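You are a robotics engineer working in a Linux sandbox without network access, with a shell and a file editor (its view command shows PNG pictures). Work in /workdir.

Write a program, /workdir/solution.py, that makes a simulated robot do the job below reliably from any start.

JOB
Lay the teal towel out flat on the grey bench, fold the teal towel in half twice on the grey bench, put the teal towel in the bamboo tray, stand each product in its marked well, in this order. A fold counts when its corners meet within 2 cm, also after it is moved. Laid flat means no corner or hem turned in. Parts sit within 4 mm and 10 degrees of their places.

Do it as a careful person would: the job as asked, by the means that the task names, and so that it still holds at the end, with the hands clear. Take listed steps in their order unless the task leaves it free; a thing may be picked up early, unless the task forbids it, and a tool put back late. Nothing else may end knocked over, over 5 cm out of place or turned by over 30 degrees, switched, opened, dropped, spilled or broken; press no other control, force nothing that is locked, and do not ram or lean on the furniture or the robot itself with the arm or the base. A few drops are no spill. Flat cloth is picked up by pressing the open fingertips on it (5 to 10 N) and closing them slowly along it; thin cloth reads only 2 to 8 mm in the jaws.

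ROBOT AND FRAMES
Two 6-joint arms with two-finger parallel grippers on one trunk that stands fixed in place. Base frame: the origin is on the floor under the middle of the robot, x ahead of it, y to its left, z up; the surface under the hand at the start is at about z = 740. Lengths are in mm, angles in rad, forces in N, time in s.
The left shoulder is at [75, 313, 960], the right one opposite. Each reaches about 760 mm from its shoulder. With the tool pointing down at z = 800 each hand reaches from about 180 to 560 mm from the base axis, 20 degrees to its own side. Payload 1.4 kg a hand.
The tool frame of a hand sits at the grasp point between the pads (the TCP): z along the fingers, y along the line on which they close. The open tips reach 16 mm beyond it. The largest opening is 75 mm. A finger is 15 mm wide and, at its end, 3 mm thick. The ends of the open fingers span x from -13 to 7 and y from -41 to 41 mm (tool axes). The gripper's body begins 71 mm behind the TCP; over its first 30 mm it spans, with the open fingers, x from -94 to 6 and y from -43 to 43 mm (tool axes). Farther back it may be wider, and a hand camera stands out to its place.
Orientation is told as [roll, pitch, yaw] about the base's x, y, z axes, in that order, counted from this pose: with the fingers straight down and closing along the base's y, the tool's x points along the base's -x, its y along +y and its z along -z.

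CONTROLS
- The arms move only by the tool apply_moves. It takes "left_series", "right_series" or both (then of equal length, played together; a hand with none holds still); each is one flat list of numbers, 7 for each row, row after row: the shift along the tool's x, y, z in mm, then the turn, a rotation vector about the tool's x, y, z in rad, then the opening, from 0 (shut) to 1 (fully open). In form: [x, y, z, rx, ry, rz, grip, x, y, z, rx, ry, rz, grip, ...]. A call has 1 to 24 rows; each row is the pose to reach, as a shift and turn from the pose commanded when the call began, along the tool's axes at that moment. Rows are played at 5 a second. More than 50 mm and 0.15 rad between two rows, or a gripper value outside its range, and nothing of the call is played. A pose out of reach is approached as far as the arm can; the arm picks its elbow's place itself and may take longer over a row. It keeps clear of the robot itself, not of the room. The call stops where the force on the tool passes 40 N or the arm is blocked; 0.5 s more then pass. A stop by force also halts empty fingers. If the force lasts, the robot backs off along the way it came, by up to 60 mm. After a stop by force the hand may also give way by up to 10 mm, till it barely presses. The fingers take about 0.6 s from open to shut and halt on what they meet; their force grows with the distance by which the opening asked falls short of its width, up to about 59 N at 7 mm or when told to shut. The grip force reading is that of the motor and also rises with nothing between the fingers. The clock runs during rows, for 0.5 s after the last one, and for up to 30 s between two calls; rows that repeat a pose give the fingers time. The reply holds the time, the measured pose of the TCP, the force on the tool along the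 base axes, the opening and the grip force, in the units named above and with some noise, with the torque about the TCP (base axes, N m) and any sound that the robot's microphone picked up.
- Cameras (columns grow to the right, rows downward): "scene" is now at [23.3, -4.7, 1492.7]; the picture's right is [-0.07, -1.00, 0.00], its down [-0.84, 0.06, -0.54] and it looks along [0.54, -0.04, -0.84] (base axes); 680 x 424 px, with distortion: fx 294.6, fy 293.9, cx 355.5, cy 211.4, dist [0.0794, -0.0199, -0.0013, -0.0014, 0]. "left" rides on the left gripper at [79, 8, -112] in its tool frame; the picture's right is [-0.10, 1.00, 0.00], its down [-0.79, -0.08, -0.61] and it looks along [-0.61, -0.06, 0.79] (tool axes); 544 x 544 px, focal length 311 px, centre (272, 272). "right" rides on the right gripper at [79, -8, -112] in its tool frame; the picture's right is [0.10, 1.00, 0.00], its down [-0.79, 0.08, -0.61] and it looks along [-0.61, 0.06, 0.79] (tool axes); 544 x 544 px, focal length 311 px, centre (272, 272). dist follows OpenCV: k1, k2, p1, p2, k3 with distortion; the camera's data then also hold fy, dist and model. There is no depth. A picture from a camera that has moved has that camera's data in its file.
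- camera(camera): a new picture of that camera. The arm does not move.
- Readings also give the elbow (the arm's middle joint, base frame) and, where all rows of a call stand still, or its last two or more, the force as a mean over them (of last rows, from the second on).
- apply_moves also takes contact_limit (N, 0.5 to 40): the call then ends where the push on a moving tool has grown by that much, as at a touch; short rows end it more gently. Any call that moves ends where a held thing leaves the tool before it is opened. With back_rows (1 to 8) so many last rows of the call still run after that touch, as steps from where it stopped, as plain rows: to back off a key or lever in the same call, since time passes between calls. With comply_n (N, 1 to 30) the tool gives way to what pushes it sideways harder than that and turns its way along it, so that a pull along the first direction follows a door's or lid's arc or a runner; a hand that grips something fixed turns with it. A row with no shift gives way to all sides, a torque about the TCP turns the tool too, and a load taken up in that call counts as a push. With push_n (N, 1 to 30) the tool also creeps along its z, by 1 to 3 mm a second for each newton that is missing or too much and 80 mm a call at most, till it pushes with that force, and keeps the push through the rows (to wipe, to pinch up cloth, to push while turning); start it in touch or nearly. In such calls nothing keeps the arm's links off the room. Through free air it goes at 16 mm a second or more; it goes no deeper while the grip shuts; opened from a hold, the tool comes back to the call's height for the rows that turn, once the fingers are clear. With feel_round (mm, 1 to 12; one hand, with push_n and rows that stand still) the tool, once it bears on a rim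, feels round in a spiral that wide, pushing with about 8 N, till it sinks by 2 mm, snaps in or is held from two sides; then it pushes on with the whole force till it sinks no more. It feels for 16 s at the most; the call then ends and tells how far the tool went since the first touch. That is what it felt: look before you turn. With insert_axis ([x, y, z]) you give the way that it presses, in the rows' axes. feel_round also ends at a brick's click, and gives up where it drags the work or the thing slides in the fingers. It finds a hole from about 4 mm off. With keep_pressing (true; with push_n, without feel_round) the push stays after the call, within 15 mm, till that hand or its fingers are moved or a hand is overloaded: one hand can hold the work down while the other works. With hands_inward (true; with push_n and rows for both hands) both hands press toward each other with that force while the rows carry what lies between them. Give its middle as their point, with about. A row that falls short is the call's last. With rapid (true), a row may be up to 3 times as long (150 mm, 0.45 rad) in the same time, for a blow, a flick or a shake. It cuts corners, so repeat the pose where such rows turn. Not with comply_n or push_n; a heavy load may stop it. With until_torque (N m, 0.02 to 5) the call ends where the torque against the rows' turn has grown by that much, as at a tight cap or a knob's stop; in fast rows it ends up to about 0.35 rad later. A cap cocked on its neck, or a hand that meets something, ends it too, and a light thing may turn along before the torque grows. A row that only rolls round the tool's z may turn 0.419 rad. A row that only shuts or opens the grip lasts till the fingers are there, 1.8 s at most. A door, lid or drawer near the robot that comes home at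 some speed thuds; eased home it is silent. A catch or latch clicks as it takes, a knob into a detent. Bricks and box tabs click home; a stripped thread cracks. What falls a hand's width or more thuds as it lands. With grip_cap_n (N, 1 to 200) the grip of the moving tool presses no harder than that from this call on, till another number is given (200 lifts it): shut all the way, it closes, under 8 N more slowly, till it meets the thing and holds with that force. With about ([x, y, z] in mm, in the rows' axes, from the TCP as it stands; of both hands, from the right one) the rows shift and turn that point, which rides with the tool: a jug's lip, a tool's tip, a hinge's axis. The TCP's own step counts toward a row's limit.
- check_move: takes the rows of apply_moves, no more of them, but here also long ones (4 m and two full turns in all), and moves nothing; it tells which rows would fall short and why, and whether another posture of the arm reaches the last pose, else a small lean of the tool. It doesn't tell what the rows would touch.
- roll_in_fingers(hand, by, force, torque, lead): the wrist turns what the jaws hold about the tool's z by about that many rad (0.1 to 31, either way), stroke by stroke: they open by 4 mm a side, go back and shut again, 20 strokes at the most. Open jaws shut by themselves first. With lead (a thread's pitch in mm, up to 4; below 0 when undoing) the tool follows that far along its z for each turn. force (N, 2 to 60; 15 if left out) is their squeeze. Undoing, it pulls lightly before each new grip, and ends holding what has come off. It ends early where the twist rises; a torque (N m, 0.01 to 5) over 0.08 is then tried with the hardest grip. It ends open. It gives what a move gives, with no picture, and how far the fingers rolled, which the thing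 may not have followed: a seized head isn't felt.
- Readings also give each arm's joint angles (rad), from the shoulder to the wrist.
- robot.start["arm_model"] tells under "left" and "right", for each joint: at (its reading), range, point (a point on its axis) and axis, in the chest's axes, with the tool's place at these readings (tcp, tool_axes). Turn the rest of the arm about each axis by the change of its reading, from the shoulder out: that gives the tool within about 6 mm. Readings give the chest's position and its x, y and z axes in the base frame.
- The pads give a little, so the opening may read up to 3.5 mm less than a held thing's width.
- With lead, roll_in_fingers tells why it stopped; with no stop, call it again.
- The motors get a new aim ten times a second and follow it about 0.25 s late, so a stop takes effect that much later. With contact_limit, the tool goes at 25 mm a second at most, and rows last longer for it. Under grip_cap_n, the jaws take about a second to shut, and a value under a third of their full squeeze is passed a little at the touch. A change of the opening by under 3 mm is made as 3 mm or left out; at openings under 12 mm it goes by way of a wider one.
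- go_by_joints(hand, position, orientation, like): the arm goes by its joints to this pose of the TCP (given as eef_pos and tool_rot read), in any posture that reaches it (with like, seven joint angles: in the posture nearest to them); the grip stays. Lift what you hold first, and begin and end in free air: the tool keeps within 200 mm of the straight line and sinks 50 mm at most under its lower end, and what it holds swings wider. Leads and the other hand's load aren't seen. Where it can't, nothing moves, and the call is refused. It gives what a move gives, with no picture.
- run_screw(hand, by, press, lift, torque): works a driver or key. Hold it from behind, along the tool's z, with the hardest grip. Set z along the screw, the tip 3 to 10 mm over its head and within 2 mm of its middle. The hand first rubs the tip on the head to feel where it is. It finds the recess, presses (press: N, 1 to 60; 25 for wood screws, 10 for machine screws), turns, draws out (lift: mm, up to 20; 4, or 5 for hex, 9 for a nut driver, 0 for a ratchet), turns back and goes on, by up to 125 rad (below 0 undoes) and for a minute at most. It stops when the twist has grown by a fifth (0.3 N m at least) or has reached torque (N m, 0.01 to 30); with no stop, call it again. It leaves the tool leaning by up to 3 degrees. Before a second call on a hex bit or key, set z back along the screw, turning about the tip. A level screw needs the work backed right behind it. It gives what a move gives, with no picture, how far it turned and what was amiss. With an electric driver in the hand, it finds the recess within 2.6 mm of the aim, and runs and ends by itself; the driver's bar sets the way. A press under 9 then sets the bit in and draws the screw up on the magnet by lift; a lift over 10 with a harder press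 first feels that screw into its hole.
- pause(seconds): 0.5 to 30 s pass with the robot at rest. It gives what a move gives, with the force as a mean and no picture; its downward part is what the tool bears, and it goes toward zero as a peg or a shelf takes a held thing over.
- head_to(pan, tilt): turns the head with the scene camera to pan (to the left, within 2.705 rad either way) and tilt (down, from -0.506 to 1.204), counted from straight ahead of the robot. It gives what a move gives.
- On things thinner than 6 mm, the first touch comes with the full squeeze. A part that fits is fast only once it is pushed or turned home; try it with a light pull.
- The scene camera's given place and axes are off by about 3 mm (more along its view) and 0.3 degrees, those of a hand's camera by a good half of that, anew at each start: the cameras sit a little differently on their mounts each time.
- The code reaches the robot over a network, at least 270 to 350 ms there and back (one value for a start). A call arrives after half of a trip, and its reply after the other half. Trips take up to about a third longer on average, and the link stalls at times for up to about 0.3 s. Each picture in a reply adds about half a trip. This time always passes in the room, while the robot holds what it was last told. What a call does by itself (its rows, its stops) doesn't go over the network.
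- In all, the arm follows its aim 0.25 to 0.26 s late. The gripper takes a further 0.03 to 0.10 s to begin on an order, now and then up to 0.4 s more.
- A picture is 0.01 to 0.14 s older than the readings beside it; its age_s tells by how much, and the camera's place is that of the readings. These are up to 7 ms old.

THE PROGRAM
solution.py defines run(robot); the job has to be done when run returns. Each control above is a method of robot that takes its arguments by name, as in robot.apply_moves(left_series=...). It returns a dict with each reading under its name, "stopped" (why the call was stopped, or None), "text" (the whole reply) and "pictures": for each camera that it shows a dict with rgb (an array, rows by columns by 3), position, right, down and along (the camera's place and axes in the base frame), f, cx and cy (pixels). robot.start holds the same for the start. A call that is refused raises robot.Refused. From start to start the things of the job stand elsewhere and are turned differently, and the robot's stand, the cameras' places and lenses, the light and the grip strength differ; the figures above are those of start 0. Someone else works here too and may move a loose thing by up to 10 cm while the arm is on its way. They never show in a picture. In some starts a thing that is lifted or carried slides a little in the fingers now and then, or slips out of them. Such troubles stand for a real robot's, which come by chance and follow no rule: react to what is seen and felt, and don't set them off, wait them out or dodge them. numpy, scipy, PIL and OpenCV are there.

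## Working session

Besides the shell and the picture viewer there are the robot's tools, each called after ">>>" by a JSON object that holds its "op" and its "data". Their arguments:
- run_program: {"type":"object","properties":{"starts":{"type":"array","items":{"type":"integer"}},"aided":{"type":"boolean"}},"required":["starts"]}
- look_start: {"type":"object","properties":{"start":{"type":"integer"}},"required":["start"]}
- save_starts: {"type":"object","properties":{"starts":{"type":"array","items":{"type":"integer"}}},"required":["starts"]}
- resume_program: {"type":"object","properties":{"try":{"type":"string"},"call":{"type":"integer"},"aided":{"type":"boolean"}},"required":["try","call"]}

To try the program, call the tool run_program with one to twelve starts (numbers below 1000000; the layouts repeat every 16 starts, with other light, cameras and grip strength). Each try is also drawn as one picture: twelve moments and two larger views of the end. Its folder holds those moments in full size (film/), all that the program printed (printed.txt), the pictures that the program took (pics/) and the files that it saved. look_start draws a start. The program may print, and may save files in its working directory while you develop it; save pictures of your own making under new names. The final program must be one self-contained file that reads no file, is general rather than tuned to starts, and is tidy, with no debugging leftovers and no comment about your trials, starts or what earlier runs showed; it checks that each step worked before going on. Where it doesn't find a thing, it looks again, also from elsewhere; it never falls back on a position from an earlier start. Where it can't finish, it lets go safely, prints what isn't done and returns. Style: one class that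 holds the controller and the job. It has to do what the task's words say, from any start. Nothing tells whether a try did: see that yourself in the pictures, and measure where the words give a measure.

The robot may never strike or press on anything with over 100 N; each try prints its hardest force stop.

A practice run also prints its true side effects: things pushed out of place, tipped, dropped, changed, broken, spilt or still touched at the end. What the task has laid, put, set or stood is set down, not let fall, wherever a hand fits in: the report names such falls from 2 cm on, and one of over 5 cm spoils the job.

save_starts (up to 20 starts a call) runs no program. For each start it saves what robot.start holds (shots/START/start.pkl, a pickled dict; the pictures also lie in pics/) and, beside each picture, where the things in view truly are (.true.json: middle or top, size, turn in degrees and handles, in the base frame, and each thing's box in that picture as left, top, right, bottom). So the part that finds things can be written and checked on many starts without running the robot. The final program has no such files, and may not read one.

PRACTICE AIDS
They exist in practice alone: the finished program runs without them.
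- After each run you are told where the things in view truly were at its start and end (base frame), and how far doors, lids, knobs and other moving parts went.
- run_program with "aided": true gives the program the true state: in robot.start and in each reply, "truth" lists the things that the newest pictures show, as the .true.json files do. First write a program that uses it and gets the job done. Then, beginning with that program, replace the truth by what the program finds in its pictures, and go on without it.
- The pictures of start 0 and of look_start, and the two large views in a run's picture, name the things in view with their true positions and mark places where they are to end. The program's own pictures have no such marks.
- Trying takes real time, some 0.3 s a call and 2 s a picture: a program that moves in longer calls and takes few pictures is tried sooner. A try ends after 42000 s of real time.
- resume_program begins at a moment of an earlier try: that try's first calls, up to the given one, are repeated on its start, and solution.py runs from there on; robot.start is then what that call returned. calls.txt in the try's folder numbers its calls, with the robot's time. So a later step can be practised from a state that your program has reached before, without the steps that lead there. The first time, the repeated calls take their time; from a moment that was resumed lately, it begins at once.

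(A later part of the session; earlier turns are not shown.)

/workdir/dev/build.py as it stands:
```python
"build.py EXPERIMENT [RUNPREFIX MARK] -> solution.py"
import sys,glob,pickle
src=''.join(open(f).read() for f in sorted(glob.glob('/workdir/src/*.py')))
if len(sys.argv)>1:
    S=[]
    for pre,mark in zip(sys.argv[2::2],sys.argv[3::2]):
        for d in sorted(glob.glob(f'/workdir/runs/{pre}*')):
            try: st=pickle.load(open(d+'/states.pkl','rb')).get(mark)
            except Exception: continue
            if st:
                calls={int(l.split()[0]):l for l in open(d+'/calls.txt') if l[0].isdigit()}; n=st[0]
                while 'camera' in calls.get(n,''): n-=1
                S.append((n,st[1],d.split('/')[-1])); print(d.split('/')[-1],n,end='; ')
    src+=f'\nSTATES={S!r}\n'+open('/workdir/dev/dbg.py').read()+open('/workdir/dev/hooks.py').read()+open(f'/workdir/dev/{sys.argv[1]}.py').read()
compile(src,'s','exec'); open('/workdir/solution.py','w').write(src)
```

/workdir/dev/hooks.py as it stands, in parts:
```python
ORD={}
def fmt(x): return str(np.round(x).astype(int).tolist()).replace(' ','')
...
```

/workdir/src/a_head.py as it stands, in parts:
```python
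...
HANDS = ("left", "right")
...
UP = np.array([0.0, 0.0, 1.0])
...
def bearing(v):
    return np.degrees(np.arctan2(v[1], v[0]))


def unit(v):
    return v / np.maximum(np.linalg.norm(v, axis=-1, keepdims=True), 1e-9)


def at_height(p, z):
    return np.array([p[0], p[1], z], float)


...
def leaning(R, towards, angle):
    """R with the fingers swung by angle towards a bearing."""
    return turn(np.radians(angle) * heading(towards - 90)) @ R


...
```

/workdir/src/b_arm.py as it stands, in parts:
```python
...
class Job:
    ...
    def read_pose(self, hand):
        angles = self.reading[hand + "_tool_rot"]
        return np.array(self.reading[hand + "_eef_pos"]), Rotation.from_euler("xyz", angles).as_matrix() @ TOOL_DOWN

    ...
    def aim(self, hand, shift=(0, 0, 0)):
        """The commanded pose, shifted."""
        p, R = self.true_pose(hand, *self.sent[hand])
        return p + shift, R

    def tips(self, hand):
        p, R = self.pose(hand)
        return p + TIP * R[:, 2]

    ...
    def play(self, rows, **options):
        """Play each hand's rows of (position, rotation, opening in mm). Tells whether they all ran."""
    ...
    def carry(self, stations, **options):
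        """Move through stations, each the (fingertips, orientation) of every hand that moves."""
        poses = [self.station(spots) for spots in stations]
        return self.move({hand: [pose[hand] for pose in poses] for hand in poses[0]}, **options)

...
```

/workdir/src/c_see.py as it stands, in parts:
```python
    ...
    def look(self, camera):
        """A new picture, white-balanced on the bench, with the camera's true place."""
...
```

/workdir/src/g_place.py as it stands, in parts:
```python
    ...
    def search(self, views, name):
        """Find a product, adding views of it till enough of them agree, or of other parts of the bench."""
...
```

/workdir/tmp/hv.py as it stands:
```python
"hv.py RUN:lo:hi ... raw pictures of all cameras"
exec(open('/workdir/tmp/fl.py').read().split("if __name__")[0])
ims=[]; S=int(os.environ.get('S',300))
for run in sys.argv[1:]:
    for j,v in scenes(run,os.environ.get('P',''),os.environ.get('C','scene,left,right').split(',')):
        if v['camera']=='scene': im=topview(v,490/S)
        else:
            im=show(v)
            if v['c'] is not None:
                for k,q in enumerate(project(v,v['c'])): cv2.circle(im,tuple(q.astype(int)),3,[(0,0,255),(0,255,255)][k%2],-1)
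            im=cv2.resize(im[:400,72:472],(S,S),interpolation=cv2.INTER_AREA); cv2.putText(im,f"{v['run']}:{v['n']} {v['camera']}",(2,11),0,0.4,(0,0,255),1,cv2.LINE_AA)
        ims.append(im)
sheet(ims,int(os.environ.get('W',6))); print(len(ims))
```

```bash
cd /workdir && cat > tmp/f1c.py <<'E'
import glob,sys,re,numpy as np
def cs(x): return np.array(eval(x[x.index('[['):x.index(']]')+2]))
def vec(l,k): return np.array(re.search(k+r' \[([^\]]*)\]',l).group(1).replace(',',' ').split(),float)
for f in sorted(sum((glob.glob(f'/workdir/runs/{p}*/out.txt') for p in sys.argv[1:]),[])):
    L=open(f).readlines()
    for i,l in enumerate(L):
        if ' cam right look/take_edge/fold' in l and l.split()[-1][0] in '01' and float(l.split()[-1])>0.9:
            k=i
            while k<len(L) and 'cam scene' not in L[k]: k+=1
            if k==len(L) or any('cam right look/take_edge' in x for x in L[i+1:k]): continue
            cams=[x for x in L[i:k] if 'cam right look/fold/' in x]
            if len(cams)<3: continue
            c0=cs(l); o=np.argsort(c0[:,0]); near,far=[sorted(p,key=lambda a:c0[a,1]) for p in (o[:2],o[2:])]
            row=f[14:17]+f[23:26]+':'+L[k].split()[0]
            for h,a,b in zip('rl',near,far):
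                mv=[x for x in L[max(0,i-24):k] if f' {h} tips' in x]; pin=[x for x in mv if ' pinch/take_edge' in x]; pr=[x for x in mv if 'press/pinch' in x][-1]; dr=[x for x in mv if 'drape/fold' in x]
                t=vec(dr[-1],'tips'); e=cs(L[k])
                row+=' | %d p%3.0f,%2.0f g%.1f z%.0f '%(len(pin),(c0[b]-vec(pr,'tips'))[0],abs(c0[b]-vec(pr,'tips'))[1],float(dr[0].split()[-1]),t[2]-740)+'%-14s'%str((cs(cams[-1])[b]-t).astype(int).tolist()).replace(' ','')+'%-14s'%str((e[b]-e[a]).tolist()).replace(' ','')
            print(row)
E
python3 tmp/f1c.py 083 084 085 086
```

```text
085198:62 | 1 p 20,20 g4.7 z18 [9,-18,-2]    [29,-7,18]     | 1 p 24,19 g4.7 z15 [5,12,-4]     [-2,-21,4]    
085199:82 | 1 p 17,14 g4.0 z15 [0,-13,2]     [5,-5,14]      | 1 p 12,31 g5.6 z19 [-14,-5,5]    [-1,-33,12]   
085200:122 | 1 p  6,13 g4.8 z16 [-2,-12,6]    [3,-13,13]     | 1 p 24,21 g5.4 z19 [1,32,1]      [-7,-14,9]    
085200:239 | 2 p 12,10 g5.0 z14 [-3,-8,9]     [-1,-11,9]     | 2 p 22,16 g3.9 z14 [-1,33,1]     [-6,-15,13]   
085201:129 | 1 p 20,21 g4.0 z14 [-1,-20,8]    [8,-7,2]       | 1 p 19,30 g4.0 z18 [-1,16,-4]    [-4,-22,11]   
085203:91 | 1 p 17,19 g3.9 z24 [-3,-22,3]    [7,-10,30]     | 1 p 20,18 g4.6 z16 [3,13,-5]     [-6,-17,11]   
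085206:97 | 1 p 16,17 g4.9 z14 [1,-15,3]     [5,-11,13]     | 1 p 14,20 g3.9 z14 [-2,11,-1]    [-4,-15,6]    
085206:252 | 2 p 18,19 g4.2 z12 [0,-16,4]     [-3,-7,12]     | 2 p 18,21 g4.2 z14 [-2,16,0]     [1,-15,14]    
085207:82 | 1 p  5,18 g5.5 z17 [4,-16,3]     [6,-13,20]     | 1 p 20,16 g5.0 z15 [4,18,2]      [-7,-16,4]    
085207:236 | 1 p 11,18 g3.9 z10 [-4,-14,3]    [6,-13,9]      | 1 p 20,11 g3.6 z16 [-14,1,21]    [-4,-21,7]    
085209:62 | 1 p 15,17 g4.0 z17 [3,-19,1]     [6,-12,12]     | 1 p 25,15 g6.4 z19 [-7,3,10]     [2,-19,5]     
085209:180 | 2 p 14,18 g4.2 z10 [-1,-19,6]    [3,-16,4]      | 2 p 25,15 g3.8 z14 [6,13,-2]     [-2,-19,15]   
086210:83 | 2 p 20,24 g4.2 z14 [8,-28,-2]    [7,-12,12]     | 2 p 26,20 g4.5 z16 [7,18,1]      [-4,-16,10]   
086210:183 | 1 p 19,25 g5.1 z17 [-1,-18,12]   [16,-14,-4]    | 1 p 24,20 g5.1 z18 [-1,15,8]     [-3,-17,8]    
086211:83 | 1 p 22,15 g4.8 z17 [7,-16,-2]    [3,-10,9]      | 1 p 26,22 g4.8 z20 [2,27,6]      [-8,-9,2]     
086211:209 | 1 p 21,18 g4.2 z13 [-5,-12,13]   [8,-9,11]      | 1 p 28,20 g4.8 z20 [9,23,0]      [-4,-13,9]    
086212:65 | 1 p 16,17 g3.7 z14 [3,-17,3]     [2,-8,8]       | 1 p 21,16 g3.7 z13 [0,15,2]      [3,-7,4]      
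086213:63 | 1 p 21,18 g5.0 z16 [8,-21,1]     [-4,-9,15]     | 1 p 18,22 g4.0 z22 [-4,13,8]     [-21,-10,-2]  
086213:171 | 1 p 20,17 g3.9 z18 [3,-18,2]     [21,-5,4]      | 1 p 22,20 g3.8 z16 [2,17,1]      [-1,-17,9]    
086213:233 | 1 p 23,19 g3.2 z16 [0,-16,10]    [12,-5,6]      | 1 p 22,21 g4.0 z16 [0,19,4]      [-3,-11,5]    
086214:124 | 3 p 23,23 g3.6 z20 [10,-26,-7]   [46,0,2]       | 1 p  7,16 g3.7 z16 [9,15,-3]     [0,-23,11]    
086215:63 | 1 p 17,16 g3.9 z13 [0,-17,0]     [59,-3,8]      | 1 p 13,29 g4.4 z22 [-19,5,9]     [7,-25,51]    
086215:153 | 1 p 18,18 g5.1 z17 [0,-17,1]     [-1,-9,7]      | 1 p 19,24 g4.8 z20 [-3,14,-6]    [2,-15,12]    
086216:126 | 2 p 14,13 g5.3 z15 [-1,-12,2]    [2,-10,15]     | 2 p 23,21 g4.6 z11 [1,29,0]      [4,-11,10]    
086216:300 | 1 p 13,16 g3.9 z17 [-2,-16,3]    [3,-9,16]      | 1 p 24,23 g3.9 z17 [1,33,0]      [-13,-15,7]   
086217:63 | 1 p 20,16 g5.4 z17 [5,-19,2]     [17,-6,20]     | 1 p 15,27 g4.8 z18 [-5,11,-4]    [-4,-22,7]    
086217:136 | 1 p 21,18 g4.2 z17 [0,-22,7]     [27,-16,6]     | 1 p 13,26 g4.8 z18 [0,11,-7]     [2,-26,13]    
086218:83 | 1 p 17,17 g3.7 z14 [5,-19,2]     [-1,-9,12]     | 1 p 25,18 g4.8 z21 [4,22,-1]     [-17,-17,5]   
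086220:63 | 1 p 20,15 g5.1 z16 [4,-19,5]     [5,-7,8]       | 1 p 14,25 g3.9 z15 [4,19,-2]     [-2,-12,8]    
086221:69 | 1 p 13,18 g4.2 z20 [5,-20,-4]    [61,-8,21]     | 2 p 26,17 g3.8 z16 [5,16,0]      [56,-19,32]   
086221:161 | 1 p 17,16 g3.6 z18 [-3,-14,6]    [5,-5,3]       | 1 p 22,20 g4.8 z17 [-11,-1,20]   [-11,-15,5]   
```

```bash
cd /workdir && S=310 W=6 C=right,scene python3 tmp/hv.py 086_215:50:68 086_221:56:72 086_214:111:129
```

```text
17
```

View /workdir/tmp/a.png

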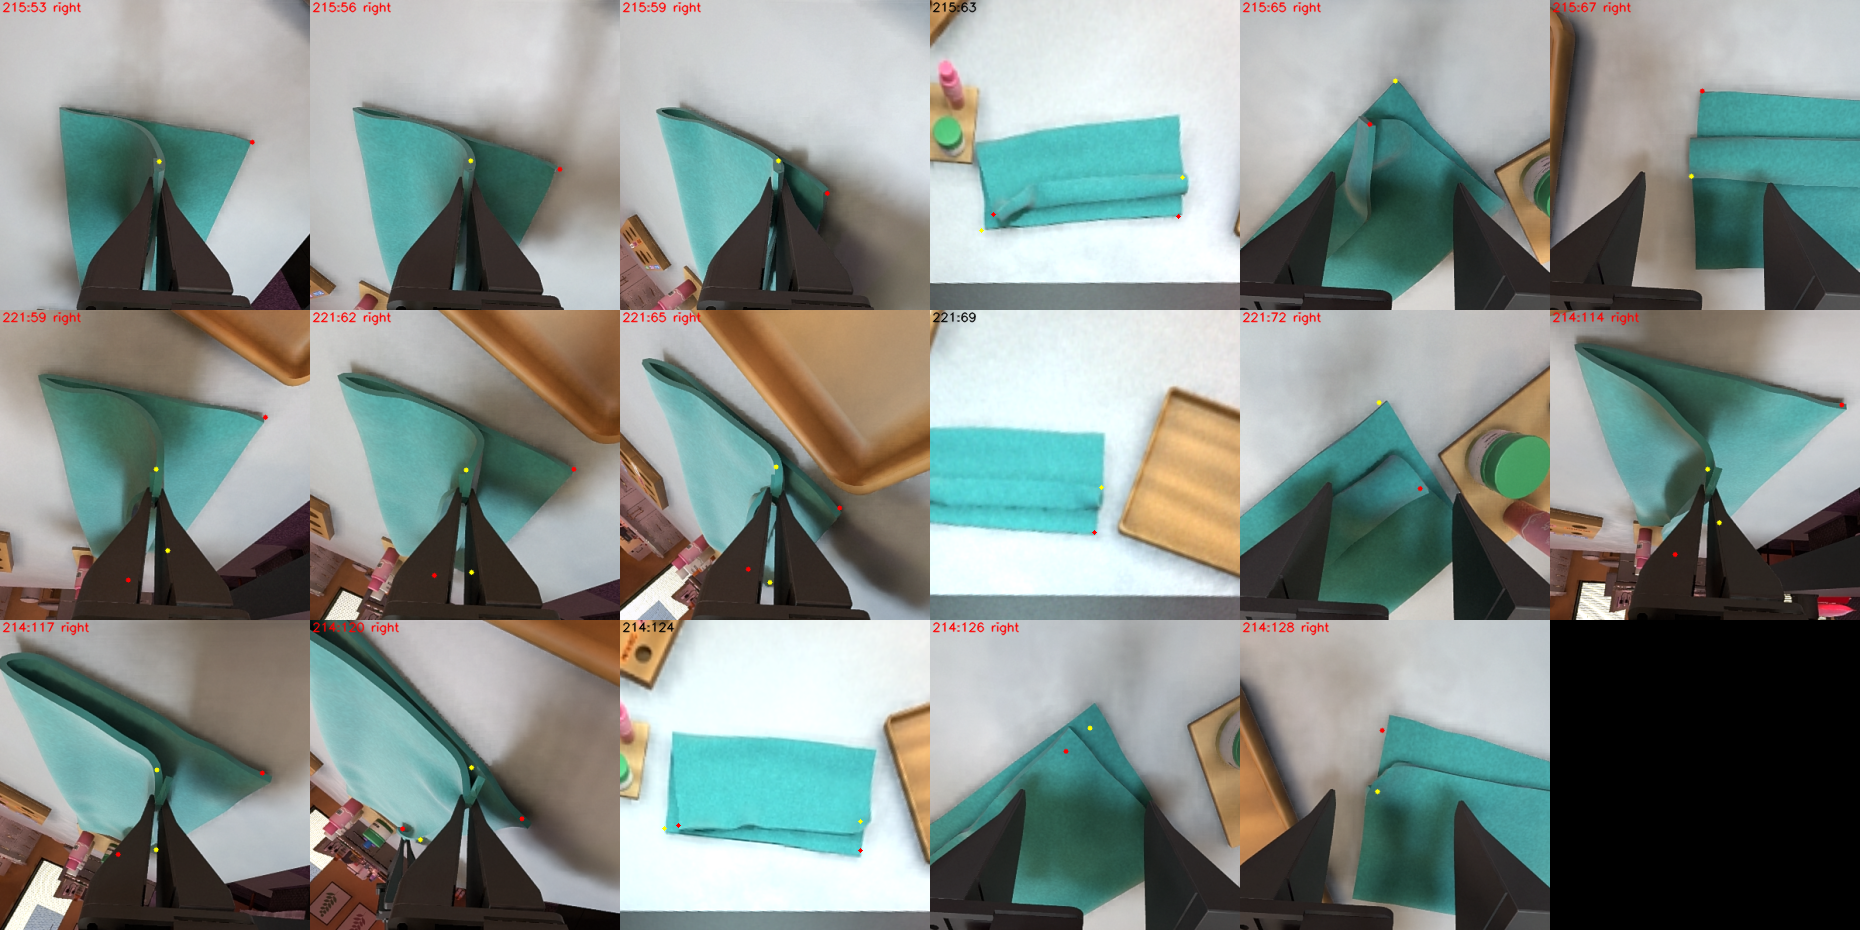

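```bash
cd /workdir && cat > dev/x35.py <<'E'
def main(j,s):
    j.reading=s.start; j.sent={h:j.read_pose(h) for h in HANDS}; j.opening=dict.fromkeys(HANDS,0)
    along=np.cross(UP,unit(at_height(j.tips('left')-j.tips('right'),0)))
    def show(tag):
        j.look('right'); c=np.array(s.truth['teal towel']['own_corners']); o=ORD.setdefault('o',[sorted(p,key=lambda i:c[i,2]) for p in np.argsort(c[:,1]).reshape(2,2)])
        print(tag,fmt([c[b]-c[a] for a,b in o]),end='|')
    show('held')
    T={h:(j.tips(h),j.aim(h)[1]) for h in HANDS}
    aside = {hand: j.aim(hand)[1][:, 1] * np.sign(j.aim(hand)[1][2, 1])*(-1,-1,1) for hand in HANDS}
    j.play({hand: [(*j.aim(hand, (gap - 5) / 2 * aside[hand]), gap) for gap in (12, 20, 28, 36, 44, 44)] for hand in HANDS})
    show('open')
    j.carry([{h:(p+a*along+z*UP,leaning(R,bearing(along),l)) for h,(p,R) in T.items()} for a,z,l in ((26,20,8),(30,35,16),(25,80,30))],step=10)
    show('end')
E
python3 dev/build.py x35 086_start215 cal; grep -E "^(5[5-9]|6[0-2]) " runs/086_start215/out.txt | cut -c1-150; grep -E "^(6[3-6]) " runs/086_start221/out.txt | cut -c1-150
```

```text
086_start215 9; 55 cam left look/fold/fold_twice [[294, -209, 748], [347, -214, 782], [330, 84, 801], [280, 102, 744]] 804.0 0.49
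56 cam right look/fold/fold_twice [[294, -209, 748], [347, -214, 782], [330, 84, 801], [280, 102, 744]] 804.0 0.49
57 132.9 carry/drape/fold l tips [327.8  70.2 762. ] err [ 5.  -4.   5.8] [-0.7 -0.8 -0.3] F [0.3, 1.8, 2.8] gap 4.1
57 132.9 carry/drape/fold r tips [ 325.8 -197.4  753.4] err [-2.6  1.1 -2.4] [-0.2  1.   0.6] F [0.4, 0.2, -0.7] gap 3.9
58 cam left look/fold/fold_twice [[294, -209, 748], [326, -215, 753], [308, 76, 771], [275, 100, 745]] 773.0 0.47
59 cam right look/fold/fold_twice [[294, -209, 748], [326, -215, 753], [308, 76, 771], [275, 100, 745]] 773.0 0.47
60 136.3 fold/fold_twice/do_towel l tips [340.9  73.5 772.9] err [ 3.2 -3.4  4.2] [-1.  -1.4  0. ] F [-2.3, 3.7, 2.8] gap 44.4
60 136.3 fold/fold_twice/do_towel r tips [ 342.4 -199.9  766.2] err [-0.9 -1.7 -2.3] [-0.2  0.3 -0.3] F [-1.0, -0.2, -1.9] gap 43.9
61 139.6 carry/fold/fold_twice l tips [300.7  72.9 834.4] err [-1.7  2.1 -2.6] [0.6 0.1 0.3] F [-0.2, -0.3, 0.1] gap 44.4
61 139.6 carry/fold/fold_twice r tips [ 306.3 -201.9  836.3] err [ 0.4  0.5 -0.7] [-0.1 -0.3 -0.2] F [-0.8, -0.4, 0.3] gap 43.9
62 144.5 carry/travel/park l tips [259.1 468.4 942.2] err [-1.1 -1.6 -1.8] [ 0.1 -0.5  0.1] F [-1.0, -1.6, -0.4] gap 44.4
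62 144.5 carry/travel/park r tips [ 261.2 -470.7  945.4] err [ 1.1 -0.7  1.4] [-0.  -0.2  0.3] F [-0.6, 1.6, -1.3] gap 43.9
63 174.6 carry/drape/fold l tips [344.1 203.8 756.4] err [ 1.9 -4.3  0.4] [-0.8  0.1 -0.5] F [1.3, -0.3, 2.0] gap 3.6
63 174.6 carry/drape/fold r tips [324.6 -59.8 760.5] err [2.5 5.7 4.3] [ 1.1 -0.1  0.4] F [1.3, 0.8, 1.0] gap 4.0
64 cam left look/fold/fold_twice [[289, -75, 747], [330, -80, 756], [350, 220, 756], [309, 238, 744]] 776.0 0.5
65 cam right look/fold/fold_twice [[289, -75, 747], [330, -80, 756], [350, 220, 756], [309, 238, 744]] 776.0 0.5
66 178.0 fold/fold_twice/do_towel l tips [356.  210.9 767.8] err [-1.2  2.  -0.8] [ 0.1 -0.2  0.3] F [-0.6, -1.4, -0.9] gap 44.1
66 178.0 fold/fold_twice/do_towel r tips [336.1 -65.7 767.6] err [-0.9 -0.3 -0.9] [-0.1  0.2 -0.2] F [-1.0, -0.1, -1.2] gap 44.3
```

>>> {"op": "resume_program", "data": {"try": "086_start215", "call": 57, "aided": true}}

```text
start 215: the program ran to its end; ended at 140 s after 5 calls; force stops 0; side effects: none; picture: runs/093_start215/film.png
truly, at the start (base frame, mm): teal towel middle [404.0, 1.0, 758.0], its own corners [[280.0, -23.0, 743.0], [403.0, -98.0, 743.0], [526.0, -28.0, 743.0], [370.0, 110.0, 743.0]], 35% lying open; grey bench top [600.0, -55.0, 740.0], turned -90.0 degrees; facial tray top [343.0, -437.0, 745.0], turned -107.0 degrees; facial caddy middle [676.0, 226.0, 750.0], turned -130.0 degrees; small cleanser bottle middle [478.0, 211.0, 792.0], turned -97.0 degrees; small toner bottle middle [470.0, 144.0, 788.0], turned -97.0 degrees; small serum bottle middle [494.0, 354.0, 773.0], turned -131.0 degrees; small mask jar middle [402.0, 152.0, 769.0], turned -97.0 degrees; small cream jar middle [418.0, 287.0, 768.0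], turned -97.0 degrees; small eye gel vial middle [410.0, 219.0, 776.0], turned -97.0 degrees; goods board middle [444.0, 215.0, 744.0], turned -97.0 degrees
truly, at the end (base frame, mm): teal towel middle [344.0, -51.0, 747.0], its own corners [[296.0, -210.0, 743.0], [291.0, -219.0, 759.0], [230.0, 69.0, 744.0], [254.0, 96.0, 747.0]], 51% lying open; grey bench top [600.0, -55.0, 740.0], turned -90.0 degrees; facial caddy middle [676.0, 226.0, 750.0], turned -130.0 degrees; small cleanser bottle middle [479.0, 213.0, 792.0], turned -96.0 degrees; small toner bottle middle [472.0, 146.0, 788.0], turned -96.0 degrees; small serum bottle middle [494.0, 354.0, 773.0], turned -131.0 degrees; small mask jar middle [405.0, 152.0, 769.0], turned -96.0 degrees; small cream jar middle [418.0, 288.0, 768.0], turned -96.0 degrees; small eye gel vial middle [411.0, 220.0, 776.0], turned -96.0 degrees; goods board middle [445.0, 217.0, 744.0], turned -95.0 degrees; bamboo tray middle [343.0, -437.0, 751.0], turned -107.0 degrees
held [[32,-6,5],[33,-24,26]]|open [[1,-7,23],[-2,-26,50]]|end [[-5,-9,16],[-24,-27,-3]]|
```

```bash
cd /workdir && A=0 S=2.6 W=10 python3 tmp/fl.py overlook/lay_flat 086_214:130 086_219:30 086_221:210 086_210:190
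```

```text
30
```

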